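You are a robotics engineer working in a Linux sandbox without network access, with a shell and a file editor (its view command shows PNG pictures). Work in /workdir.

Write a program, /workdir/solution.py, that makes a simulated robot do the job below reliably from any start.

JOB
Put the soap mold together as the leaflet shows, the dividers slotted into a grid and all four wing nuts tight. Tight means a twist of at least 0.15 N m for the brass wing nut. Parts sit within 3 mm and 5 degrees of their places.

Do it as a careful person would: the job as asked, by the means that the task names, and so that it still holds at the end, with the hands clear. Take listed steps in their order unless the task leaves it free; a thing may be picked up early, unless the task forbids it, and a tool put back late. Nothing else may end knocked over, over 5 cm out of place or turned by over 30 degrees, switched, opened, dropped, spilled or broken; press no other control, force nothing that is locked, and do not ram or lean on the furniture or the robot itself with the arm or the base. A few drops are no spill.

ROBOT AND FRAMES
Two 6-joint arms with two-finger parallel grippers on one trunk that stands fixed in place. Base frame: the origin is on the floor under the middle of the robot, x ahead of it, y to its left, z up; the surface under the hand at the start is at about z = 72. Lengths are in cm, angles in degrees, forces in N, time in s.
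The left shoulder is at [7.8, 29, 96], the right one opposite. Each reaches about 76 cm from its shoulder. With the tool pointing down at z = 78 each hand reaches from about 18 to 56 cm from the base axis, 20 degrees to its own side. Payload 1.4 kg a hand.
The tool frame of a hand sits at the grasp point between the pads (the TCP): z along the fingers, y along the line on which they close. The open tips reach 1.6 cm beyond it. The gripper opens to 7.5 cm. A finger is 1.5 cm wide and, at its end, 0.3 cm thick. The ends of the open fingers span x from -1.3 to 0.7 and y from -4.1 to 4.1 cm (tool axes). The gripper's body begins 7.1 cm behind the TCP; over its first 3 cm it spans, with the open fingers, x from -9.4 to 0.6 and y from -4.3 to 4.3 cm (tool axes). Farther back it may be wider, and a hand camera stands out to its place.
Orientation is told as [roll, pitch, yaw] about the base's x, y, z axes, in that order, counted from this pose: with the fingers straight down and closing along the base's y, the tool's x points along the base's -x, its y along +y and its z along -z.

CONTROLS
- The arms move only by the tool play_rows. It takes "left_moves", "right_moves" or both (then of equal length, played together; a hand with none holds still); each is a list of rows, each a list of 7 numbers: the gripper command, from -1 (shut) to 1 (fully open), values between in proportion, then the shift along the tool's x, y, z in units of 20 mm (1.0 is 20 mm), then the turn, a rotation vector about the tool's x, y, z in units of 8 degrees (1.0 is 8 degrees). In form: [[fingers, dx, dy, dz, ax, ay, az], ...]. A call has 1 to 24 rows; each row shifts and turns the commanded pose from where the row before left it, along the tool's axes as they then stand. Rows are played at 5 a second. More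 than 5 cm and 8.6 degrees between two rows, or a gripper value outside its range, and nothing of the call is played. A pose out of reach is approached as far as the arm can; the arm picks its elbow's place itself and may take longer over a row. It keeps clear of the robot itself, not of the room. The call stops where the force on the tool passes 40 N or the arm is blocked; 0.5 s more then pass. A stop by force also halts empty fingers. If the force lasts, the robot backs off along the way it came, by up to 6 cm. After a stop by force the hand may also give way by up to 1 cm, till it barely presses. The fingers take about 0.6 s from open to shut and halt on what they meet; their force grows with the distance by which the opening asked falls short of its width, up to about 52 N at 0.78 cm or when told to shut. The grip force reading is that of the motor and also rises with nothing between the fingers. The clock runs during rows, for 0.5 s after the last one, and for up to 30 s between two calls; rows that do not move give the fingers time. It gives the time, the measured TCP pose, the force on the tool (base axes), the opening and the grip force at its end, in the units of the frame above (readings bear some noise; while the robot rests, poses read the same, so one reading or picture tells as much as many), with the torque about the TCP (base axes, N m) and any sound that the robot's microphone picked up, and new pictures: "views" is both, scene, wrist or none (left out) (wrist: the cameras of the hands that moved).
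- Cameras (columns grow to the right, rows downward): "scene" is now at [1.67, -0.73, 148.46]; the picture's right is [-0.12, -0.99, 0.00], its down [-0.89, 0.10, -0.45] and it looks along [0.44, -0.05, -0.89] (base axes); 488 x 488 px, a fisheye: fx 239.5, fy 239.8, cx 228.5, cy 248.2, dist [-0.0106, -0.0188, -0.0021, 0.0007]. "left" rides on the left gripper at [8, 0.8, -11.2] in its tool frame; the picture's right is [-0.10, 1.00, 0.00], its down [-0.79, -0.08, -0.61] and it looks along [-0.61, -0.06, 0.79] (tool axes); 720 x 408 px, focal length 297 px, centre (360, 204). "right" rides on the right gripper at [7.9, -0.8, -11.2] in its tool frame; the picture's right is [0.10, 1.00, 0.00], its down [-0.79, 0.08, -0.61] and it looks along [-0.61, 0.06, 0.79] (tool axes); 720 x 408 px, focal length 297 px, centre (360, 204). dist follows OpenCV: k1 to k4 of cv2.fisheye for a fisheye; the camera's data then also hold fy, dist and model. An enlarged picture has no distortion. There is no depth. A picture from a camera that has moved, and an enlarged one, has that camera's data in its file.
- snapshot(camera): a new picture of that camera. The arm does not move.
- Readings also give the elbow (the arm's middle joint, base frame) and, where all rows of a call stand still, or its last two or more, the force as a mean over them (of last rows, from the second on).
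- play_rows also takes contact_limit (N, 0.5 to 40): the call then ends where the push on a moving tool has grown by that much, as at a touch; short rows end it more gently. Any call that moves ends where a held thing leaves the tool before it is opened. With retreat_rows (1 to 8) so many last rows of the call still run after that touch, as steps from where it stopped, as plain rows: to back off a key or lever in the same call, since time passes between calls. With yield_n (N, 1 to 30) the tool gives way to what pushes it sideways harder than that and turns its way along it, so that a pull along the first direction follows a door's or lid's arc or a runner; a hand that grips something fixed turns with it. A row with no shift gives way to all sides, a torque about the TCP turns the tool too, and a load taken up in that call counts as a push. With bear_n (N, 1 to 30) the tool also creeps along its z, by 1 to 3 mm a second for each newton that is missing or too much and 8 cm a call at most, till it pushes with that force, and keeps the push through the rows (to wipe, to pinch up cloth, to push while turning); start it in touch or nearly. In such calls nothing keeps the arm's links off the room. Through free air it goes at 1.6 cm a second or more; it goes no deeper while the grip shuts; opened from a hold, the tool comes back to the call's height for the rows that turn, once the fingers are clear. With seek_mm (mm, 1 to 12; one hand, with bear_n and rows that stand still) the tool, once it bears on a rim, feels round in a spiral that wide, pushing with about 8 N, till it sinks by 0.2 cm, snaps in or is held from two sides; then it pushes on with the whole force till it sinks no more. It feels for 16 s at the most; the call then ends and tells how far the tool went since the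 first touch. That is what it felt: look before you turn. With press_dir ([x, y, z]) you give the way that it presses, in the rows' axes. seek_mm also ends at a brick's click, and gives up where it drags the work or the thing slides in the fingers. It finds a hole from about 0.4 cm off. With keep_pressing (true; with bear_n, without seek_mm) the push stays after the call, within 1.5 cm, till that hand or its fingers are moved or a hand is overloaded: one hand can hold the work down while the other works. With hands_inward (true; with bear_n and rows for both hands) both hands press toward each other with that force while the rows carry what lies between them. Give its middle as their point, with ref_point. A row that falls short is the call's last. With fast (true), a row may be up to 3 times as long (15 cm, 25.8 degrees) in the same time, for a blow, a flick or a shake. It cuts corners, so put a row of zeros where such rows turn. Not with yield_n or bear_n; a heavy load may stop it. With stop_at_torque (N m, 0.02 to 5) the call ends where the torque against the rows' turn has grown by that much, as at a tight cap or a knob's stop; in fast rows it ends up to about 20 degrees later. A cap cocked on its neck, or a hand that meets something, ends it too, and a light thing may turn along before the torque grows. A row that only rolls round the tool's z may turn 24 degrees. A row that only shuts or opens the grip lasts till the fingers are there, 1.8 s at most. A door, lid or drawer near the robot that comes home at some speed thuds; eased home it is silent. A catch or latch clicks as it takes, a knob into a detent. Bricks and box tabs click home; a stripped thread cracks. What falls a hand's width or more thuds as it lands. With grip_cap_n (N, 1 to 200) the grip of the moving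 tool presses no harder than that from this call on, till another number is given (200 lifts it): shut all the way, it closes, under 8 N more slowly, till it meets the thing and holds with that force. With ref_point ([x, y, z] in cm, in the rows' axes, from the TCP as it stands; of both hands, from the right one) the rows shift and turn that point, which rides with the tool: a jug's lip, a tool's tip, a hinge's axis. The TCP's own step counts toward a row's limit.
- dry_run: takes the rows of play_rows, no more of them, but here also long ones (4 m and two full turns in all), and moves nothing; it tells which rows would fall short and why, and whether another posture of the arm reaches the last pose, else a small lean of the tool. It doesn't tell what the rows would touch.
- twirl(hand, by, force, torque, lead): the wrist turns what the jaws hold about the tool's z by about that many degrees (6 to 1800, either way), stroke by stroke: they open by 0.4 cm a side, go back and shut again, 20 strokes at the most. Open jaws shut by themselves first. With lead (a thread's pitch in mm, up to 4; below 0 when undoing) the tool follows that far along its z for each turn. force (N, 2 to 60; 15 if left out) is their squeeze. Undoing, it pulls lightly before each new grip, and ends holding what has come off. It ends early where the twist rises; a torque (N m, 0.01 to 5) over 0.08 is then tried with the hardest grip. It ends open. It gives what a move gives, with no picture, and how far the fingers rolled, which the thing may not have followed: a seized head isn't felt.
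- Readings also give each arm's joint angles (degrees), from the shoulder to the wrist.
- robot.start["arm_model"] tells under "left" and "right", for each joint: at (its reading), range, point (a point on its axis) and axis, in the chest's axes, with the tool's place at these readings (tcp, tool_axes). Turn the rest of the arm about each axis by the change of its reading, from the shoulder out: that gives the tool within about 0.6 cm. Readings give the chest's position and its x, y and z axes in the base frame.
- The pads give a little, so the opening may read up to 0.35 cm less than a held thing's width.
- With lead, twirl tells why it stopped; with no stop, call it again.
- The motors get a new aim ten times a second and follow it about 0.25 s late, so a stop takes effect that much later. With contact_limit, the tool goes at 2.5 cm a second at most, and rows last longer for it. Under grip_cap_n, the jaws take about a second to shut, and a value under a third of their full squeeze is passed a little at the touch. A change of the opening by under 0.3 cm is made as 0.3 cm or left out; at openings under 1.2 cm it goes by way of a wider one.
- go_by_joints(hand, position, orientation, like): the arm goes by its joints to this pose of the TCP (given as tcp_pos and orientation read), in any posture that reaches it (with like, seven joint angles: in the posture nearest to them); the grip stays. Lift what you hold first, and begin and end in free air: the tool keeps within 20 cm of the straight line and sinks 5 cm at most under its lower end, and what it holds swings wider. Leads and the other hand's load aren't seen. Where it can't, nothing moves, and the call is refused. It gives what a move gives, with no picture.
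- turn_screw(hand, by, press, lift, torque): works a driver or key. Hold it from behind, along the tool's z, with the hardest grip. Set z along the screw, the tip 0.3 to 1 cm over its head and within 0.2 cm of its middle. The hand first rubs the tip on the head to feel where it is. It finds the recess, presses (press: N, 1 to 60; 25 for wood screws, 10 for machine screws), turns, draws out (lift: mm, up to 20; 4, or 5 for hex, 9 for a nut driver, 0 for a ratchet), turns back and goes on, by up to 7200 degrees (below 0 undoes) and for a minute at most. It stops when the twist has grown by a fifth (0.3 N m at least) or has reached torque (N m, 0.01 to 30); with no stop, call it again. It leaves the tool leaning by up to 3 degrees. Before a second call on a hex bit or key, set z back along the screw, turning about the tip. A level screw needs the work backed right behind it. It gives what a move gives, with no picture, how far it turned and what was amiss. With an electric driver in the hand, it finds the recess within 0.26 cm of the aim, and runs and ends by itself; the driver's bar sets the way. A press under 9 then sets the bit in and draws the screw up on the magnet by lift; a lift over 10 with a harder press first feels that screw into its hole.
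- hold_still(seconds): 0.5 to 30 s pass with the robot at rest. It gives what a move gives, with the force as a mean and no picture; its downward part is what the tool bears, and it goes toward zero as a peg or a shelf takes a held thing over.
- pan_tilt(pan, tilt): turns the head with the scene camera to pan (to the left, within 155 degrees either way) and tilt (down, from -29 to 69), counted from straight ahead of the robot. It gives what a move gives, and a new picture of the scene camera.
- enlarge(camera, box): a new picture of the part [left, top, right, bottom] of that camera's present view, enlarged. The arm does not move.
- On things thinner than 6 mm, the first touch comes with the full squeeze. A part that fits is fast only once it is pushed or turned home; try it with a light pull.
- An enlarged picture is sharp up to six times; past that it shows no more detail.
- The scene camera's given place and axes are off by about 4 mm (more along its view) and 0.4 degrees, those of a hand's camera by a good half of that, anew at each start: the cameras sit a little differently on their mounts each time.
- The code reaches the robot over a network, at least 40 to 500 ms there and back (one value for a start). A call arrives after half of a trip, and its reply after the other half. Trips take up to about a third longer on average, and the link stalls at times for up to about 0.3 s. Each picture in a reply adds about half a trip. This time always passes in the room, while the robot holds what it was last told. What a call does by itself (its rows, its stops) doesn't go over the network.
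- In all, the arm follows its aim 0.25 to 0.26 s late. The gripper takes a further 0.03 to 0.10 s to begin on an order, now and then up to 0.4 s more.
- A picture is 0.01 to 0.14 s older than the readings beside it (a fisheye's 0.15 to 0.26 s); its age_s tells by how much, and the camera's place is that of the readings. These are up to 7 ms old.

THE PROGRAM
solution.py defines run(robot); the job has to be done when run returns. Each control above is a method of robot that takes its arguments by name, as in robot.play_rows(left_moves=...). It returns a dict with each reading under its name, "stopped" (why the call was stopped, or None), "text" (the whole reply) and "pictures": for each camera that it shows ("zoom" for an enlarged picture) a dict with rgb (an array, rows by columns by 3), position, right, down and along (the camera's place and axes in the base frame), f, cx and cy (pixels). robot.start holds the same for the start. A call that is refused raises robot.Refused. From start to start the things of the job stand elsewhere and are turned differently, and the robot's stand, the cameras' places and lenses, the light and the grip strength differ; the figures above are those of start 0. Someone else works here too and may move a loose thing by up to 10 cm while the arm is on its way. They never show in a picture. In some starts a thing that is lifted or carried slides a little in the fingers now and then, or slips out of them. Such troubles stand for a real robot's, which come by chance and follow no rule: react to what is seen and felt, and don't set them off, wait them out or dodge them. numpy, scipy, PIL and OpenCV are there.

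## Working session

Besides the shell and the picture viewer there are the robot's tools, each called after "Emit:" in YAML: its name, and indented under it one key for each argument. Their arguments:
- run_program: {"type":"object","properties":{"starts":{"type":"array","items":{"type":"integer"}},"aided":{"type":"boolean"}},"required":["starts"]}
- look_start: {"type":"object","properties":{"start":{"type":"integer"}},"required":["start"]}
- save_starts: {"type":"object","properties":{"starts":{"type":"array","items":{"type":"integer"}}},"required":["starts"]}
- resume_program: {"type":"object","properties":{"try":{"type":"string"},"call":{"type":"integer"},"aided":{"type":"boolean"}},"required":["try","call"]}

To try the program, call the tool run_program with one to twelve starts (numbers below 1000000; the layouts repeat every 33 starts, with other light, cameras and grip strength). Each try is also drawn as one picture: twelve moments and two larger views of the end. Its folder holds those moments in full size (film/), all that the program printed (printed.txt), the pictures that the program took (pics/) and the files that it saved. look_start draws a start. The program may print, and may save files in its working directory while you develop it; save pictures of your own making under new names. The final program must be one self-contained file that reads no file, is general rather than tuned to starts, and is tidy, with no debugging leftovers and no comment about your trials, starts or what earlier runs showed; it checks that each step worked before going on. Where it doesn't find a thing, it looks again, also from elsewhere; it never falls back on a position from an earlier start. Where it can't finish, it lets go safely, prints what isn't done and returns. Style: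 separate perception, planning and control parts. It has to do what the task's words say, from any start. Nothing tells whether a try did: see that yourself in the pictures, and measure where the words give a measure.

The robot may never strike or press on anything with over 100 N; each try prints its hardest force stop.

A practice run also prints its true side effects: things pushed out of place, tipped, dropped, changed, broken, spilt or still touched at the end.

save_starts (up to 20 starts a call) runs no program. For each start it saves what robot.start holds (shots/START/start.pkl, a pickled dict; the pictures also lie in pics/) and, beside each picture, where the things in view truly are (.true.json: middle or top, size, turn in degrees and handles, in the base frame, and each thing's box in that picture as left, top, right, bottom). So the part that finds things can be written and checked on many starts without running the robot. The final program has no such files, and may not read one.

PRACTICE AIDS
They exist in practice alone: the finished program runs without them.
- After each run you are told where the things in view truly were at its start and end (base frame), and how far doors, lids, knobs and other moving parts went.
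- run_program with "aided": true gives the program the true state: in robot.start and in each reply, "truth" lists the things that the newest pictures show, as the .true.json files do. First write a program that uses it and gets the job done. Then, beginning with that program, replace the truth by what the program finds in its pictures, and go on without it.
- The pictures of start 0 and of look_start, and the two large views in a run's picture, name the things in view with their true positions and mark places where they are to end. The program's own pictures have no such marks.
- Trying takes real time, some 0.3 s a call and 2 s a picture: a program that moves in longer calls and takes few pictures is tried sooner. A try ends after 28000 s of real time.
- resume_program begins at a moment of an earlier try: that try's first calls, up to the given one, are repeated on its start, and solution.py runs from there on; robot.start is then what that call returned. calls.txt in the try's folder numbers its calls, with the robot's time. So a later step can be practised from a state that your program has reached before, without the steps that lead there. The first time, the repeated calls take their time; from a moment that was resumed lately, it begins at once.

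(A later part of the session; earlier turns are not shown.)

```bash
cd /workdir/dev/src; cat e_plan.py
```

```text
# ======================================================================================
# Planning: room for the gripper, grasps, ways through the air and the order of moves
# ======================================================================================

FULL_OPENING = 7.5
GRIP_POINT = np.array([-0.25, 0.0, 0.6])                    # the middle of a pad, in tool axes
PAD = np.array([(0.7, 0, 1.55), (-0.52, 0, 1.55), (-2.52, 0, -1.14), (0.7, 0, -1.14)])

Handling = collections.namedtuple("Handling", "thickness depth places lever level")

# How each part is held: its thickness, how deep the fingertips go, the places along it, the distance from its
# middle up to which it is steady enough to be fitted, and the height over its seat at which it meets the mold.
HANDLING = {
    "long wall": Handling(2.2, 2.6, (0, 2, 4, 6.5, 9), 4.5, 7.25),
    "short wall": Handling(1.4, 2.6, (0, 1.5, 3, 4.5, 6.2), 3.5, 5.0),
    "white divider": Handling(0.4, 2.0, (0, 4.2, 8.5), 5.0, 5.0),
    "green divider": Handling(0.4, 2.0, (0, 0.5, 4.7), 5.5, 4.4),
    "bar": Handling(2.0, 0.92, (0, 2, 4, 6.5, 8.5), 4.5, 2.25),
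    "nut": Handling(HUB, 0.0, (0,), 1.0, 1.05),
}
PINCH = 0.45                   # how deep the fingertips go on the hub of a nut that lies
NUT_TOPPLE = 33 * DEG          # a nut that is set down leaning this much falls onto its foot
SPINS = np.array([flat(0, 0, 0, yaw) for yaw in np.arange(0, 360, 4) * DEG])


def seats_of(kind):
    """For each seat of a kind of part, the poses in the base's axes that fill it."""
    floor = PLATE[2]
    either = lambda x, y, z, yaw: [flat(x, y, z, yaw), flat(x, y, z, yaw + np.pi)]
    if kind == "long wall":
        return [[flat(s * (STUD_X - HOLE_SIDE), 0, floor + WALL_HEIGHT / 2, -s * np.pi / 2)] for s in both(1)]
    if kind == "short wall":
        return [[flat(0, s * STUD_Y, floor + WALL_HEIGHT / 2, (1 - s) * np.pi / 2)] for s in both(1)]
    if kind == "white divider":
        return [either(x, 0, floor + DIVIDER_HEIGHT / 2, np.pi / 2) for x in WHITE_PLACES]
    if kind == "green divider":
        return [either(0, y, floor + DIVIDER_HEIGHT / 2, 0) for y in GREEN_PLACES]
    if kind == "bar":
        return [either(0, y, floor + WALL_HEIGHT + BAR_HEIGHT / 2, 0) for y in both(STUD_Y)]
    return [list(moved(SPINS[::3], (x, y, NUT_SEAT))) for x, y in itertools.product(both(STUD_X), both(STUD_Y))]


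# ---- room ----

def hand_points():
    """Points on gripper, camera and wrist: place, side of the finger, room wanted from things and from the table."""
    rows = []
    heights, backs, thicks = np.array(FINGER_SECTIONS)[::-1].T
    for z, side in itertools.product(np.linspace(1.55, -6.3, 10), both(1)):
        back, thick, up = np.interp(z, heights, backs), np.interp(z, heights, thicks), 1.55 - z
        rows += [(x, side * y, z, side, 0.15 + 0.06 * up, 0.07 * up - 0.1)
                 for x in np.linspace(back, 0.7, int((0.7 - back) / 1.2) + 2) for y in (0, thick)]
    rows += [(x, y, -7.1, 0, 0.7, 0.6) for x in np.linspace(-9.4, 0.7, 8) for y in np.linspace(-4.3, 4.3, 6)]
    rows += [(x, y, -10.1, 0, 0.9, 0.6) for x in np.linspace(-9.4, 0.7, 5) for y in both(4.3)]
    rows += [(x, y, z, 0, 0.7, 0.5) for x in (6.3, 8, 9.6) for y in (-2.2, 0, 2.2) for z in (-13.5, -11.7, -9.9)]
    rows += [(x, 0, -11.5, 0, 1.5, 0.6) for x in (2, 4)]
    rows += [(-4.4 + 3.3 * np.cos(a), 3.3 * np.sin(a), z, 0, 1.7, 0.6)
             for a in np.arange(6) * np.pi / 3 for z in (-13, -17, -21, -25)]
    rows = np.array(rows)
    return rows[:, :3], rows[:, 3], rows[:, 4], rows[:, 5]


def box_points(shape, spacing):
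    """Points spread over the faces of a shape's bounds."""
    ticks = [np.linspace(a, b, int((b - a) / spacing) + 2) for a, b in zip(shape.low, shape.high)]
    points = np.array(list(itertools.product(*ticks)))
    return points[(np.isclose(points, shape.low) | np.isclose(points, shape.high)).any(1)]


def moved(poses, shift):
    poses = np.array(poses, float)
    poses[..., :3, 3] += shift
    return poses


class Terrain:
    """The heights of the things on the table, grown sideways by several margins."""

    CELL = 0.25
    ORIGIN, SIZE = np.array([5.0, -80.0]), np.array([400, 640])
    MARGINS = np.array([0.0, 0.25, 0.5, 1.0, 1.75, 3.0], np.float32)
    HAND, SIDES, WANTED, OVER_TABLE = hand_points()

    def __init__(self, bodies):
        heights = np.zeros(self.SIZE, np.float32)
        for body in bodies:
            for solid in body.shape.solids:
                self._raise(heights, body.pose, solid)
        disks = [cv2.getStructuringElement(cv2.MORPH_ELLIPSE, (2 * int(m / self.CELL) + 1,) * 2)
                 for m in self.MARGINS]
        self.grown = np.stack([cv2.dilate(heights, disk) for disk in disks], -1).reshape(-1, len(disks))

    def _raise(self, heights, pose, solid):
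        corners = apply(pose, solid.corners)
        mask = np.zeros(self.SIZE, np.uint8)
        outline = np.rint((corners[:, :2] - self.ORIGIN) / self.CELL).astype(np.int32)
        cv2.fillConvexPoly(mask, cv2.convexHull(outline[:, ::-1].copy()), 1)
        low = outline.min(0).clip(0)
        cells = np.argwhere(mask[low[0]:outline[:, 0].max() + 1, low[1]:outline[:, 1].max() + 1]) + low
        planes = solid.planes @ inverse(pose)
        planes = planes[planes[:, 2] > 0.2]
        tops = -((self.ORIGIN + self.CELL * cells) @ planes[:, :2].T + planes[:, 3]) / planes[:, 2]
        tops = np.minimum(tops.min(1), corners[:, 2].max())
        heights[tuple(cells.T)] = np.maximum(heights[tuple(cells.T)], tops)

    def clearance(self, points):
        """About how far points are from the nearest thing, up to the widest margin."""
        cells = np.clip(((points[..., :2] - self.ORIGIN) / self.CELL + 0.5).astype(np.intp), 0, self.SIZE - 1)
        above = points[..., 2:].astype(np.float32) - self.grown[cells[..., 0] * self.SIZE[1] + cells[..., 1]]
        return np.minimum(above, self.MARGINS).max(-1)

    def room(self, tools, opening):
        """The room to spare round the hand at many tool poses; negative where it would hit something."""
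        local = self.HAND + np.outer(self.SIDES * opening / 2, Y)
        rooms = []
        for first in range(0, len(tools), 500):
            points = carried(tools[first:first + 500], local)
            free = points[..., 2] > TABLE_Z + self.OVER_TABLE
            rooms.append(np.where(free, self.clearance(points) - self.WANTED, -1.0).min(1))
        return np.concatenate(rooms) if rooms else np.zeros(0)


def shortage(have, plenty):
    """A cost that is nil where there is plenty, one where there is just enough and infinite below that."""
    return np.where(have >= 0, np.clip(1 - have / plenty, 0, 1) ** 2, np.inf)


def reach_cost(arm, tools, rises=(0,), leeway=0.0):
    """How awkward it is for an arm to hold tool poses and to go straight up from them."""
    joints = np.array([arm.model.joints_for(moved(tools, Z * rise)) for rise in rises])
    cost = shortage(joint_margin(joints).min(0) - (2 - 5 * leeway) * DEG, 14 * DEG)
    near = np.isfinite(cost) & (tools[..., 0, 3] < 46)
    if near.any():
        cost[near] += shortage(np.min([body_margin(level[near], arm.side) for level in joints], 0) - 0.5 + leeway, 2.0)
    return cost


def stretch_cost(arm, tools):
    """An arm that is nearly straight makes its small moves less surely."""
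    elbow = np.nan_to_num(arm.model.joints_for(tools)[..., 2])
    return np.clip((-elbow - 15 * DEG) / (33 * DEG), 0, 2) ** 2


def pose_cost(arm, terrain, tools, opening, rises, leeway=0.0):
    """The reach's cost together with that of too little room; a leeway gives up some of the margins."""
    cost = reach_cost(arm, tools, rises, leeway)
    possible = np.isfinite(cost)
    cost[possible] += shortage(terrain.room(tools[possible], opening) + leeway, 1.0)
    return cost


# ---- grasps: tool poses in a part's axes ----

def panel_grasps(kind):
    """Grasps on the faces of a part that stands on edge."""
    handling, grasps = HANDLING[kind], []
    places = sorted({side * place for place in handling.places for side in both(1)})
    tilts = sorted({side * tilt for tilt in (0, 10, 20, 30, 38, 45, 52) for side in both(1)})
    for place, tilt, flip in itertools.product(places, np.array(tilts) * DEG, both(1)):
        axes = tool_axes((np.sin(tilt), 0, -np.cos(tilt)), flip * Y)
        height = SHAPES[kind].high[2] - handling.depth - (PAD @ axes.T)[:, 2].min()
        grasps.append(frame((place - (axes @ GRIP_POINT)[0], 0, height), axes))
    return np.array(grasps)


def pad_point(axes, up, rise):
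    """The middle of a pad at some rise over its lowest corner, from the TCP, for tool axes and an up direction."""
    pad = PAD @ axes.T
    over = pad @ up - (pad @ up).min() - rise
    return np.mean([a + (b - a) * u / (u - v) for a, b, u, v in zip(pad, np.roll(pad, 1, 0), over, np.roll(over, 1))
                    if u * v < 0], 0)


def nut_grasps():
    """Grasps across the hub of a nut that stands, and on the hub's ends for one that lies with its y axis up."""
    grasps = []
    for tilt, flip in itertools.product(np.array([0, 15, -15, 30, -30]) * DEG, both(1)):
        axes = tool_axes((np.sin(tilt), 0, -np.cos(tilt)), flip * Y)
        grasps.append(frame(Z * (0.6 - 0.3 * abs(tilt)) - pad_point(axes, Z, 0.3), axes))
    for tilt, flip in itertools.product(np.array([0, 15, -15, 28, -28, 38, -38, 47, -47]) * DEG, both(1)):
        axes = tool_axes((np.sin(tilt), -np.cos(tilt), 0), flip * Z)
        depth = PINCH + 0.25 * abs(tilt)
        grasps.append(frame((0, HUB / 2 - depth / 3, HUB_HEIGHT / 2) - pad_point(axes, Y, depth * 2 / 3), axes))
    return np.array(grasps)


def pinches(kind, grasp):
    """Whether a grasp holds a nut by the ends of its hub."""
    return kind == "nut" and abs(grasp[2, 1]) > 0.7


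def grip_width(kind, grasp):
    return HUB_HEIGHT if pinches(kind, grasp) else HANDLING[kind].thickness


GRASPS = {kind: nut_grasps() if kind == "nut" else panel_grasps(kind) for kind in HANDLING}
HUB_GRASP = GRASPS["nut"][3]          # it leans so that the wrist stays over the nut as the hand turns


def grasp_cost(kind, grasps, fitting):
    """How unsteady grasps are, for carrying a part or for fitting it."""
    tilt = np.arccos(np.clip(-grasps[..., 2, 2], -1, 1))
    if kind == "nut":
        slant = np.arcsin(np.abs(grasps[..., 0, 2]))
        return np.where((tilt < 23 * DEG) | (not fitting), 0.6 * (slant / (45 * DEG)) ** 2, np.inf)
    lever = np.abs(carried(grasps, GRIP_POINT[None])[..., 0, 0]) / HANDLING[kind].lever
    if fitting:
        return np.where((lever < 1.1) & (tilt < 40 * DEG), 0.6 * lever ** 2 + 0.6 * (tilt / (35 * DEG)) ** 2, np.inf)
    return 0.15 * lever ** 2 + 0.3 * (tilt / (45 * DEG)) ** 2


def resting_tools(kind, rests, grasps):
    """The tool poses for setting a part down at each rest with each grasp."""
    tools = rests[:, None] @ grasps
    if kind == "nut":
        leans = NUT_TOPPLE * (np.abs(grasps[:, 2, 1]) > 0.7)
        topple = np.array([frame(Z * HUB / 2 * np.sin(lean), turn(unit(np.cross(Z, grasp[:3, 2])) * lean))
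                           for lean, grasp in zip(leans, grasps)])
        standing = rests[:, 2, 2] > 0.9
        tools[standing] = rests[standing, None] @ topple @ grasps
    return tools


def jaws_round(body, tool):
    """Where a body reaches from and to across the jaws, within what the fingers sweep on their way in."""
    if body.kind == "nut":
        points = np.vstack([solid.corners for solid in body.shape.solids])
    else:
        points = box_points(body.shape, 0.35)
    x, y, z = apply(inverse(tool) @ body.pose, points).T
    swept = (z < 1.9) & (x < 1.1) & (x > np.interp(z, *np.array(FINGER_SECTIONS)[::-1].T[:2]) - 0.4)
    if body.kind == "nut":
        swept[:] = True
    if not swept.any() or z[swept].min() < -5.5:
        return -np.inf, np.inf
    return y[swept].min(), y[swept].max()


class Pick:
    """One way to take a body. A skewed pick comes in askew, so that the jaws turn the body as they shut."""

    BACK = 3.5

    def __init__(self, arm, body, grasp, skew):
        self.arm, self.body, self.grasp, self.skew, self.opening = arm, body, grasp, skew, None

    @property
    def skewed(self):
        return length(self.skew) > 12 * DEG

    @property
    def tool(self):
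        tool = level_pose(self.body) @ self.grasp
        tool = twisted(tool, np.r_[0, 0, 0, self.skew], apply(tool, GRIP_POINT))
        if self.skew.any():
            span = np.clip(jaws_round(self.body, tool), -9, 9)
            tool = tool @ frame(Y * span.mean())
        return tool

    def before(self, tool):
        """The pose from which the hand comes in."""
        return shifted(tool, self.BACK * unit(Z * 0.5 - tool[:3, 2]))

    def cost(self, terrain):
        """The cost of too little room, with the opening that keeps it lowest."""
        tool = self.tool
        width = np.ptp(jaws_round(self.body, tool)) if self.skew.any() else grip_width(self.body.kind, self.grasp)
        way = np.array([blend(tool, self.before(tool), share) for share in (0, 0.3, 0.6, 1)])
        options = [(float(shortage(terrain.room(way, width + 2 * play).min(), 1.0)) + (1.0 - play), width + 2 * play)
                   for play in (1.0, 0.7, 0.45) if width + 2 * play <= FULL_OPENING]
        cost, self.opening = min(options, default=(np.inf, None))
        if self.skewed and np.isfinite(cost):
            turning = [twisted(self.body.pose, np.r_[0, 0, 0, self.skew * share], apply(tool, GRIP_POINT))
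                       for share in (0.3, 0.6, 1)]
            swept = carried(np.array(turning), box_points(self.body.shape, 0.8))
            cost += 4 * np.clip(0.5 - terrain.clearance(swept).min(), 0, 1)
        return cost + float(reach_cost(self.arm, way).max())


def skews_for(body):
    """Turns by which a pick may be askew, with their costs."""
    yaws = (0, 15, 30, 45, 60, 75, 90) if body.kind == "nut" else (0, 10, 20, 30, 40, 48)
    rolls = {"short wall": (0, 10, 20, 30, 40, 48), "long wall": (0, 10), "bar": (0, 10)}.get(body.kind, (0,))
    if body.kind.endswith("divider"):
        yaws = (0,)
    signed = lambda values: sorted({side * value for value in values for side in both(1)})
    pairs = [(yaw, roll) for yaw in signed(yaws) for roll in signed(rolls)
             if roll == 0 or np.hypot(yaw, roll) < 55]
    skews = np.array([turn_of(turn(Z * yaw * DEG) @ turn(body.pose[:3, 0] * roll * DEG)) for yaw, roll in pairs])
    return skews, np.array([3.0 * any(pair) + (pair[0] / 30) ** 2 + (pair[1] / 25) ** 2 for pair in pairs])


class Route:
    """The cheapest moves that bring a body to one of its goals, if need be by setting it down and taking it anew."""

    SET_DOWN = 1.5
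    SPARE = 1.4          # how much wider than the part the fingers are when they let go
    AREA = ((24, 60), (-46, 46))

    def __init__(self, arms, body, goals, terrain, later=None, keep_free=()):
        """If the terrain will have changed when the body is taken again, later is how it will be."""
        self.arms, self.body, self.kind, self.goals = arms, body, body.kind, np.array(goals)
        self.terrain, self.later, self.keep_free = terrain, later or terrain, keep_free
        self.grasps = GRASPS[self.kind]
        self.opening = HANDLING[self.kind].thickness + self.SPARE
        self.finish = np.array([self._fitting(arm, self.grasps).min(0, initial=np.inf) for arm in arms])
        self.rests = None

    def _fitting(self, arm, grasps, leeway=0.0):
        """For each goal and grasp, the cost of fitting the part."""
        cost = np.tile(grasp_cost(self.kind, grasps, True), (len(self.goals), 1))
        if self.kind == "nut":
            cost += turning_cost(arm, self.goals[:, None], grasps, leeway)
        steady = np.isfinite(cost)
        tools = (self.goals[:, None] @ grasps)[steady]
        level = HANDLING[self.kind].level
        cost[steady] += pose_cost(arm, self.later, tools, self.opening - 0.4, (0, level + 1), leeway) \
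            + stretch_cost(arm, moved(tools, Z * level))
        return cost

    def _free_rests(self):
        """Poses on the table at which the body has room all round."""
        ways = [np.eye(3), NUT_LYING] if self.kind == "nut" else [np.eye(3)]
        homes = np.array([rest_pose(self.kind, turn(Z * yaw * DEG) @ way) for way in ways for yaw in range(0, 360, 20)])
        spots = np.array([(x, y, 0) for x in np.arange(*self.AREA[0], 3.0) for y in np.arange(*self.AREA[1], 3.0)])
        rests = moved(np.broadcast_to(homes, (len(spots), *homes.shape)), spots[:, None])
        points = carried(rests, box_points(self.body.shape, 3.0))
        points[..., 2] = TABLE_Z
        room = np.min([terrain.clearance(points) for terrain in (self.terrain, self.later)], 0).min(-1)
        free = (room > 1.5) & (points[..., 0].min(-1) > 18) & (np.abs(points[..., 1] + 4).max(-1) < 55)
        for outline in self.keep_free:
            free &= ~within(outline, points).any(-1)
        usable = np.nonzero(free.any(1))[0]
        chosen, apart = [], np.full(len(usable), 8.0)
        worth = np.minimum(room[usable], 3).mean(1) / 3 * free[usable].mean(1) ** 0.3
        while len(chosen) < min(len(usable), 45):
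            chosen.append(usable[np.argmax(apart * worth)])
            apart = np.minimum(apart, np.linalg.norm(spots[usable] - spots[chosen[-1]], axis=1))
        rests, room = rests[chosen][free[chosen]], room[chosen][free[chosen]]
        return rests, shortage(room - 1.5, 1.5) * 0.5 + 1.5 * (rests[:, 2, 2] < 0.5)

    def _setting_down(self, arm, grasps, terrain):
        tools = resting_tools(self.kind, self.rests, grasps)
        toppling = np.outer(self.rests[:, 2, 2] > 0.9, [pinches(self.kind, grasp) for grasp in grasps])
        cost = np.zeros(toppling.shape)
        for some, opening in ((toppling, HUB_HEIGHT + 0.3), (~toppling, self.opening)):
            cost[some] = pose_cost(arm, terrain, tools[some], opening, (0, 3))
        return cost + self.cramped[:, None] + self.SET_DOWN

    def _explore(self):
        """Works out what it costs to finish from each rest, and with each grasp in hand."""
        if self.rests is not None:
            return
        self.rests, self.cramped = self._free_rests()
        self.resting, self.holding = np.full(len(self.rests), np.inf), np.full_like(self.finish, np.inf)
        if self.kind.endswith("divider") or not len(self.rests):
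            self.rests, self.cramped, self.resting = self.rests[:0], self.cramped[:0], self.resting[:0]
            return
        taking = np.array([pose_cost(arm, self.later, self.rests[:, None] @ self.grasps, self.opening + 0.6, (0, 3))
                           for arm in self.arms])
        leaving = taking + self.cramped[:, None] + self.SET_DOWN
        if self.kind == "nut" or self.later is not self.terrain:
            leaving = np.array([self._setting_down(arm, self.grasps, self.terrain) for arm in self.arms])
        taking += grasp_cost(self.kind, self.grasps, False)
        for _ in range(3):
            self.resting = (taking + np.minimum(self.finish, self.holding)[:, None]).min((0, 2))
            self.holding = (leaving + self.resting[:, None]).min(1)

    def _best_pick(self, onward, skews, skew_costs):
        """The cheapest pick, given the cost of going on with each arm and grasp."""
        tools = level_pose(self.body) @ self.grasps
        pivots = carried(tools, GRIP_POINT[None])[:, 0]
        turns = Rotation.from_rotvec(skews).as_matrix()[:, None]
        askew = np.tile(tools, (len(skews), 1, 1, 1))
        askew[..., :3, :3] = turns @ tools[:, :3, :3]
        askew[..., :3, 3] = pivots + (turns @ (tools[:, :3, 3] - pivots)[..., None])[..., 0]
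        base = onward[:, None] + skew_costs[:, None] + grasp_cost(self.kind, self.grasps, False)
        for arm, grasp in self.body.setbacks:
            base[self.arms.index(arm), :, np.abs(self.grasps - grasp).max((1, 2)) < 0.1] += 0.5
        guess = base + np.array([reach_cost(arm, askew, (0, 2)) for arm in self.arms])
        best, least = None, np.inf
        for index in np.argsort(guess, axis=None)[:1500]:
            a, s, g = np.unravel_index(index, guess.shape)
            if not guess[a, s, g] < least:
                break
            pick = Pick(self.arms[a], self.body, self.grasps[g], skews[s])
            cost = base[a, s, g] + pick.cost(self.terrain)
            if cost < least:
                best, least = pick, cost
        return least, best

    def pick(self, clearing=False):
        """The cost of the whole route and its first pick; clearing says that the body is only to be put aside."""
        straight = np.zeros((1, 3)), np.zeros(1)
        cost, pick = (np.inf, None) if clearing else self._best_pick(self.finish, *straight)
        if cost > self.SET_DOWN:
            self._explore()
            cost, pick = self._best_pick(self.holding if clearing else np.minimum(self.finish, self.holding), *straight)
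        if cost > 3 * self.SET_DOWN + 2:
            onward = self.holding + self.SET_DOWN * (self.kind == "nut")
            cost, pick = min((cost, pick), self._best_pick(onward, *skews_for(self.body)), key=lambda pair: pair[0])
        return cost, pick

    def place(self, arm, grasp, clearing=False):
        """Where to take the held body: its pose there, and whether that is a goal."""
        fitting = self._fitting(arm, grasp[None], 0.35)[:, 0] + (np.inf if clearing else 0)
        least = fitting.min(initial=np.inf)
        if least > self.SET_DOWN:
            self._explore()
            cost = self._setting_down(arm, grasp[None], self.terrain)[:, 0] + self.resting
            cost += 0.004 * np.linalg.norm(self.rests[:, :3, 3] - self.body.position, axis=1)
            if cost.min(initial=np.inf) < least:
                return self.rests[cost.argmin()], False
        if not np.isfinite(least):
            raise Trouble(f"no place to take the {self.kind} to")
        return self.goals[fitting.argmin()], True


def within(outline, points):
    """Which points lie inside a convex outline, seen from above."""
    planes = ConvexHull(outline).equations
    return (points[..., :2] @ planes[:, :2].T + planes[:, 2] < 0).all(-1)


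def grown(outline, margin):
    ring = margin * np.array([(np.cos(a), np.sin(a)) for a in np.arange(8) * np.pi / 4])
    return cv2.convexHull((outline[:, None] + ring).reshape(-1, 2).astype(np.float32))[:, 0]


# ---- the screwing stroke ----

WOUND_BACK = 95 * DEG          # the last joint's angle at the start of a stroke


def turning_cost(arm, nuts, grasps, leeway=0.0):
    """How awkward it is to give nuts at some poses a good half turn."""
    tools = np.array([nuts @ flat(0, 0, 0, angle) @ grasps for angle in np.linspace(0, -190 * DEG, 5)])
    return (reach_cost(arm, tools, (0, 3), leeway) + 0.5 * stretch_cost(arm, tools)).max(0)


def stroke_start(arm, position):
    """The pose of a nut at which the hand on its hub has its wrist wound back."""
    poses = moved(SPINS, position)
    wrists = np.nan_to_num(arm.model.joints_for(poses @ HUB_GRASP)[:, 5])
    return poses[np.abs(wrists - WOUND_BACK).argmin()]


def stroke_cost(arm, position):
    return float(turning_cost(arm, stroke_start(arm, position), HUB_GRASP))


# ---- drawing the base within reach ----

def base_place_cost(arms, pose):
    """How awkward it is to reach all seats with the base at a pose."""
    cost = sum(min(stroke_cost(arm, apply(pose, seat[0][:3, 3])) for arm in arms) for seat in seats_of("nut"))
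    for kind in HANDLING.keys() - {"nut"}:
        steady = GRASPS[kind][grasp_cost(kind, GRASPS[kind], True) < 0.3]
        for seat in seats_of(kind):
            tools = (pose @ np.array(seat))[:, None] @ steady
            costs = [np.min(reach_cost(arm, tools, (0, HANDLING[kind].level + 1))
                            + grasp_cost(kind, steady, True)) for arm in arms]
            cost += min(costs) + 0.3 * min(max(costs), 1)
    return cost


def corridor(base, goal):
    """The ground that the base sweeps on its way to a goal."""
    return cv2.convexHull(np.vstack([footprint(base), footprint(Body("base", goal))]))[:, 0]


def in_the_way(things, base, goal):
    """The things that the base would push on its way, or that would lie too near it to be taken."""
    def blocks(body):
        near = {"nut": 3.5, "bar": 2.0}.get(body.kind, 0.7)
        zones = grown(corridor(base, goal), 0.6), grown(footprint(Body("base", goal)), near)
        return any(cv2.intersectConvexConvex(zone, footprint(body))[0] > 0.05 for zone in zones)
    return [body for body in things if body is not base and blocks(body)]


def stud_grasp(arm, terrain, base, goal):
    """The cost of drawing the base to a goal by the near stud on an arm's side, and the grasp in the base's axes."""
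    options = []
    for tilt, yaw in itertools.product(np.arange(0, 46, 7.5) * DEG, np.array([0, -15, 15, -30]) * DEG * arm.side):
        axes = turn(Z * yaw) @ turn(Y * -tilt) @ TOOL_DOWN
        grasp = frame(np.array([-STUD_X, arm.side * STUD_Y, STUD_TOP - 3.0]) - axes @ GRIP_POINT, axes)
        tools = np.array([blend(base.pose, goal, share) @ grasp for share in np.linspace(0, 1, 6)])
        options.append((pose_cost(arm, terrain, tools, 2.6, (0, 3)).max() + 0.5 * (tilt + abs(yaw)), grasp))
    return min(options, key=lambda option: option[0])


def base_goal(arms, things, base):
    """Where to draw the base, so that all seats can be reached and little has to be put aside first."""
    terrain = Terrain([body for body in things if body is not base])
    options = []
    for x, y in itertools.product(np.arange(32, 43, 2.0), base.position[1] + np.arange(-9, 10, 1.5)):
        goal = flat(x, y, TABLE_Z)
        kinds = [body.kind for body in in_the_way(things, base, goal)]
        burden = sum({"nut": 0.1, "bar": 1.0, "short wall": 1.0, "long wall": 1.2}.get(kind, 20) for kind in kinds)
        options.append((burden + 0.03 * length(goal[:3, 3] - base.position), x, y))
    best, least = None, np.inf
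    for burden, x, y in sorted(options):
        goal = flat(x, y, TABLE_Z)
        if burden < least:
            burden += base_place_cost(arms, goal)
        if burden < least:
            burden += 0.5 * sum(stud_grasp(arm, terrain, base, goal)[0] for arm in arms)
        if burden < least:
            best, least = goal, burden
    if best is None:
        raise Trouble("there is no way to draw the base within reach")
    return best


# ---- ways through the air ----

def joint_line(start, end, step=2.0 * DEG):
    return np.linspace(start, end, int(np.abs(end - start).max() / step) + 2)


def way_through_air(arm, terrain, goal):
    """Legs of joint angles that lead an arm, with its load, up, across and down to other joint angles."""
    load = apply(arm.hold, box_points(arm.load.shape, 1.2)) if arm.load else np.zeros((0, 3))
    opening = max(arm.width, arm.opening)

    def room(path):
        tools = np.array([arm.model.tool(joints) for joints in path])
        points = carried(tools, load)
        under = np.minimum(terrain.clearance(points), points[..., 2] - TABLE_Z).min(1, initial=3) - 0.2
        return np.min([terrain.room(tools, opening), under, tools[:, 2, 3] - TABLE_Z - 1.6,
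                       3 * body_margin(np.array(path), arm.side)], 0)

    def raised(joints, height, back):
        """The way from some joint angles up to a height, drawing in toward the shoulder as far as is needed."""
        tool = arm.model.tool(joints)
        inward = unit((SHOULDER * (1, arm.side, 1) - tool[:3, 3]) * (1, 1, 0))
        up = max(height - tool[2, 3], 0)
        for pull in back + np.array([0, 2, 4, 7, 11]):
            path = arm.model.joints_for(np.array([shifted(tool, (Z * up + inward * pull) * share)
                                                  for share in np.linspace(0, 1, int(up + abs(pull)) + 2)]))
            if joint_margin(path).min() > min(joint_margin(joints), 2 * DEG) - 1 * DEG:
                return path
        return np.array([joints, joints])

    options = []
    for height, back in ((0, 0), (81, 0), (85, 0), (88, 0), (91, 0), (95, 0), (100, 0), (88, 6), (94, 8), (102, 10),
                         (86, -5), (91, -5), (91, -10), (97, -10)):
        up, down = raised(arm.joints, height, back), raised(goal, height, back)[::-1]
        legs = up, joint_line(up[-1], down[0]), down
        first, across, last = (room(leg) for leg in legs)
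        spare = min(first.min() - min(first[0], 0.3), last.min() - min(last[-1], 0.3), across.min() - 1.0)
        if spare > -0.15:
            return legs
        options.append((spare, legs))
    spare, legs = max(options, key=lambda option: option[0])
    if spare < -1.0:
        raise Trouble(f"the {arm.hand} arm finds no free way")
    return legs
```

```bash
cd /workdir/dev; cat explib2.py; cat sum.py; cat tr.sh; cat calls.py; cat t42.py; cat lib.py; cat ed.py
```

```text
def short(t): return t and (t['centre'],t['yaw'],t.get('tilt'))
def resumed_job(robot):
    rig,bench=resume(robot);job=Job.__new__(Job)
    job.rig,job.arms,job.bench,job.hands,job.pick,job.false_leads=rig,rig.arms,bench,Hands(rig,bench),None,[]
    job.get_bearings=lambda:None
    if bench.fitted: job.bring_base_near=lambda:None
    return job
import sys,re,glob
for d in sorted(glob.glob('/workdir/runs/%s_*'%sys.argv[1]),key=lambda d:int(d.split('start')[-1])):
    if len(sys.argv)>2 and d.split('start')[-1] not in sys.argv[2:]: continue
    out=[];taps=0;hand='';last=None
    try: L=open(d+'/trace.txt').read().splitlines()
    except FileNotFoundError: continue
    for l in L:
        w=l.split()
        if len(w)<3: continue
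        if w[2]=='tap': taps+=1
        elif w[2]=='take': hand=w[3][0]
        elif w[2]=='FITTED': out.append('%s%s%d'%(w[3][0].upper(),hand,taps));taps=0
        elif w[2]=='set': out.append('.')
        elif w[2]=='TIGHT': out.append('T')
        elif w[2] in('TROUBLE','FURTHER'):
            t=' '.join(w[3:]).replace('the ','')[:44]
            if t!=last or not out[-1].startswith('['): out.append('[%s%s %s]'%(w[0],'/t%d'%taps if taps else '',t))
            last=t;taps=0
    print(d.split('start')[-1]+':',' '.join(out).replace('. ','.'),'+t%d'%taps if taps else '')
#!/bin/sh
# tr.sh RUN from to [pattern]
awk -v a=$2 -v b=$3 '$1>=a && $1<=b {$2="";print}' /workdir/runs/$1/trace.txt | grep -E "${4:-.}" | sed 's/  */ /g; s/\[ /[/g; s/ \]/]/g; s/0\.\([0-9]\)/.\1/g' | cut -c1-170
import pickle,sys,numpy as np
np.set_printoptions(precision=2,suppress=True,linewidth=220)
L=pickle.load(open('/workdir/runs/%s/log.pkl'%sys.argv[1],'rb'))
a,b=int(sys.argv[2]),int(sys.argv[3])
for i in range(a,min(b+1,len(L))):
    n,kw,r,_=L[i]
    hs=[h for h in('left','right') if h+'_moves' in kw or kw.get('hand')==h]
    if not hs: print(i,n,kw if n!='start' else '');continue
    for h in hs:
        print(i,'%.0fs'%r['time'],n[:4],h[0],len(kw.get(h+'_moves',[])),{k:v for k,v in kw.items() if 'moves' not in k} or '','p',r[h+'_tcp_pos'],'o',r[h+'_orientation'],'j',r[h+'_joint angles'],'F',r[h+'_ft_force'],'T',r[h+'_ft_torque'],'w',r[h+'_grip_width'],r[h+'_gripper_force'],r['stopped'] or '')
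    if len(sys.argv)>4: print('   ',[l for l in r['text'].split('\n') if not l.startswith(('left_','right_','time','chest','head','truth'))])
from lib import *
run,a,b,hand,name=sys.argv[1],int(sys.argv[2]),int(sys.argv[3]),sys.argv[4],sys.argv[5]
L=pickle.load(open('/workdir/runs/%s/log.pkl'%run,'rb'));side=HANDS[hand]
cmd=read_tool(L[0][2],hand);prev=None
for i,(n,kw,r,_) in enumerate(L[:b+1]):
    if hand+'_moves' not in kw: continue
    for row in kw[hand+'_moves']: cmd=cmd@frame(np.array(row[1:4])*2,turn(np.array(row[4:])*8*DEG))
    q=read_joints(r,hand);c=solve_joints(cmd,side)
    if r['stopped']: cmd=Chain(q,side).tool
    T=[t for t in r.get('truth',[]) if name in t['name']]
    p=np.array(r[hand+'_tcp_pos'])
    t=min(T,key=lambda t:length(np.array(t['centre'])-p)) if T else None
    if i>=a and prev: print(i,len(kw[hand+'_moves']),'dc',(c-prev[0])/DEG,'dq',(q-prev[1])/DEG,'c-q',(c-q)/DEG,'dp',p-prev[2],t and t['centre'])
    prev=c,q,p
import glob,pickle,json,sys,time,os
_src=''.join(open(f).read() for f in sorted(glob.glob('/workdir/dev/src/*.py')))
open('/tmp/_built.py','w').write(_src)
exec(compile(_src,'/tmp/_built.py','exec'))
np.set_printoptions(precision=2,suppress=True,linewidth=200)
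KIND={'long mold wall':'long wall','short mold wall':'short wall','dark clamp bar':'bar','long white divider':'white divider','short green divider':'green divider'}
def nut_lying(c,yaw):
    ax=np.array([np.cos(yaw),np.sin(yaw),0]); return frame(np.array([c[0],c[1],72.75])-0.95*ax,np.column_stack([np.cross(Z,ax),Z,ax]))
def truth_bodies(T):
    out=[]
    for t in T:
        c=t['centre'];y=t['yaw']*DEG
        if t['name'] in KIND: out.append(Body(KIND[t['name']],flat(*c,y)))
        elif 'nut' in t['name']: out.append(Body('nut',nut_lying(c,y-np.pi/2)))
        elif 'base' in t['name']: out.append(Body('base',flat(c[0],c[1],72,y+np.pi/2)))
        elif 'narrow' in t['name']: out.append(Body('white rack',flat(c[0],c[1],72,y+np.pi/2)))
        elif 'wide' in t['name']: out.append(Body('green rack',flat(c[0],c[1],72,y+np.pi/2)))
    return out
def overlay(view,targets,scenery=(),k=2,gap=4.0,score=True):
    im=cv2.resize(view.rgb.astype(np.uint8)[...,::-1],None,fx=k,fy=k,interpolation=cv2.INTER_CUBIC)
    e=Edges(view,targets,scenery,gap)
    if len(e.owner):
        s=e.scores(1).max(1)
        for p,q in zip(e.pixels,s):
            c=tuple(int(v) for v in np.rint(((p+.5)*k-.5)*16))
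            cv2.circle(im,c,14 if k>1 else 8,(0,int(255*min(1,q*2)),int(255*min(1,2-2*q))) if score else (255,0,255),-1,cv2.LINE_AA,4)
    return im
sys.path.insert(0,'/workdir/dev')
from mont import mont
def start0():
    L=pickle.load(open('/workdir/runs/008_start0/log.pkl','rb'))
    B=[b for b in truth_bodies(L[0][2]['truth'])]
    return B+[Body('base',flat(55,-2,72)),Body('white rack',flat(49.5,31.6,72,2*DEG)),Body('green rack',flat(46.2,-27.2,72,5*DEG))]

def read_tool(r,h): return frame(r[h+'_tcp_pos'],tool_rotation(r[h+'_orientation']))
def wrist_view(r,h,key=None):
    return View(r['pictures'][key or h],blockers=gripper_bodies(read_tool(r,h),r[h+'_grip_width']))
def tw(a,b): return twist_between(a,b)*[1,1,1,57.3,57.3,57.3]
def draw_layout(things,title='',k=3.0,extra=()):
    W,H=int(150*k),int(92*k)
    im=np.full((H,W,3),235,np.uint8)
    f=lambda p:np.rint(np.column_stack([(72-p[:,1])*k,(97-p[:,0])*k])*16).astype(np.int32)
    for s in (1,-1):
        for r in (49,61): cv2.circle(im,tuple(int(v) for v in f(np.array([[6,30*s]]))[0]),int(r*k*16),(190,190,190),1,cv2.LINE_AA,4)
    col={'base':(60,110,160),'long wall':(60,170,230),'short wall':(30,140,255),'bar':(40,40,80),'nut':(0,0,255),'white divider':(255,255,255),'green divider':(0,160,0),'leaflet':(200,180,180),'white rack':(150,150,150),'green rack':(150,150,150)}
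    for b in things:
        cv2.fillConvexPoly(im,f(footprint(b)),col[b.kind],cv2.LINE_AA,4)
        if b.kind.endswith('wall'):
            p=f(apply(b.pose,[(0,0,0),(0,-2.5,0)]));cv2.line(im,tuple(map(int,p[0])),tuple(map(int,p[1])),(0,0,0),1,cv2.LINE_AA,4)
        if b.kind=='nut':
            p=f(apply(b.pose,[(0,0,0),(0,0,4)]));cv2.line(im,tuple(map(int,p[0])),tuple(map(int,p[1])),(0,0,0),1,cv2.LINE_AA,4)
    for b in extra: cv2.polylines(im,[f(footprint(b))],True,(200,0,200),1,cv2.LINE_AA,4)
    cv2.putText(im,title,(4,14),0,.5,(0,0,0),1,cv2.LINE_AA);cv2.rectangle(im,(0,0),(W-1,H-1),(0,0,0))
    return im
def layouts():
    return {k:[Body(a,p) for a,p in v] for k,v in pickle.load(open('/workdir/dev/layouts.pkl','rb')).items()}

from PIL import Image
def pic_groups(run):
    g={}
    for f in sorted(glob.glob(run+'/pics/*.png'),key=lambda f:int(os.path.basename(f).split('_')[0])):
        n,c=os.path.basename(f)[:-4].split('_');g.setdefault(int(n),{})[c]=f
    return list(g.values())
def load_pic(f):
    d=json.load(open(f[:-4]+'.json'));d['rgb']=np.array(Image.open(f).convert('RGB'));return d
class Replay:
    def __init__(s,run):
        run='/workdir/runs/'+run;s.L=pickle.load(open(run+'/log.pkl','rb'));s.G=pic_groups(run);s.i=0;s.g=0;s.start=s.L[0][2]
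    def __getattr__(s,name):
        def call(**kw):
            s.i+=1;n,k,r,_=s.L[s.i];assert n==name,(s.i,n,name);r=dict(r)
            if n in('snapshot','enlarge','pan_tilt') or k.get('views'):
                s.g+=1;r['pictures']={c:load_pic(f) for c,f in s.G[s.g].items()}
            return r
        return call
def replay_calib(run):
    robot=Replay(run);rig=Rig(robot)
    rig.follow({a:spaced(a.side,[a.joints,posture(PARKED,a.side)],3.5) for a in rig.arms})
    rig.aim_head();V=rig.overview();things=survey(V)
    sights=calibrate(rig,things,V)
    return robot,rig,things,V,sights

def offline(run,state,n,hand):
    """rig and bench from a saved state, with the readings of call n; pictures by call number"""
    run='/workdir/runs/'+run
    src=open('/workdir/dev/rig.py').read();i=src.index('def load_state');j=src.index('def run(')
    exec(src[i:j],globals())
    L=pickle.load(open(run+'/log.pkl','rb'));G=pic_groups(run);g=0;P={}
    for k,(name,kw,r,_) in enumerate(L):
        if k and (name in('snapshot','enlarge','pan_tilt') or kw.get('views')): g+=1;P[k]=G[g]
    class R:
        start=L[0][2];k=n
        def snapshot(s,**kw):
            s.k+=1;return {'pictures':{c:load_pic(f) for c,f in P[s.k].items()}}
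        enlarge=snapshot
    rig,bench=load_state(R(),pickle.load(open(glob.glob(run+'/state_%04d*'%state)[0],'rb')))
    for k in range(state+1,n+1):
        if 'left_joint angles' in L[k][2]: rig._read(L[k][2])
    for a in rig.arms: a.trim=np.eye(4)
    return rig,bench,rig.arms[hand=='right'],L
def truth_at(L,n,name):
    for k in range(n,0,-1):
        T=[t for t in L[k][2].get('truth',[]) if name in t['name']]
        if T: return T
def state_only(run,state):
    src=open('/workdir/dev/rig.py').read();i=src.index('def load_state');j=src.index('job_run=run')
    exec(src[i:j],globals())
    class R: start=None
    return load_state(R(),pickle.load(open(glob.glob('/workdir/runs/%s/state_%04d*'%(run,state))[0],'rb')))
def sub(f,a,b):
    f='/workdir/dev/src/'+{'a':'a_geometry','b':'b_models','c':'c_vision','c2':'c_vision2','d':'d_arm','e':'e_plan','f':'f_control','g':'g_calib','h':'h_skills','i':'i_job'}[f]+'.py' if len(f)<3 else f
    s=open(f).read(); assert s.count(a)==1,(f,a,s.count(a)); open(f,'w').write(s.replace(a,b))
def between(f,a,z,b):
    """replace from the start of a up to (not including) z"""
    f='/workdir/dev/src/'+{'a':'a_geometry','b':'b_models','c':'c_vision','c2':'c_vision2','d':'d_arm','e':'e_plan','f':'f_control','g':'g_calib','h':'h_skills','i':'i_job'}[f]+'.py' if len(f)<3 else f
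    s=open(f).read(); assert s.count(a)==1,(f,a,s.count(a)); i=s.index(a); j=s.index(z,i+1) if z else len(s); open(f,'w').write(s[:i]+b+s[j:])
```

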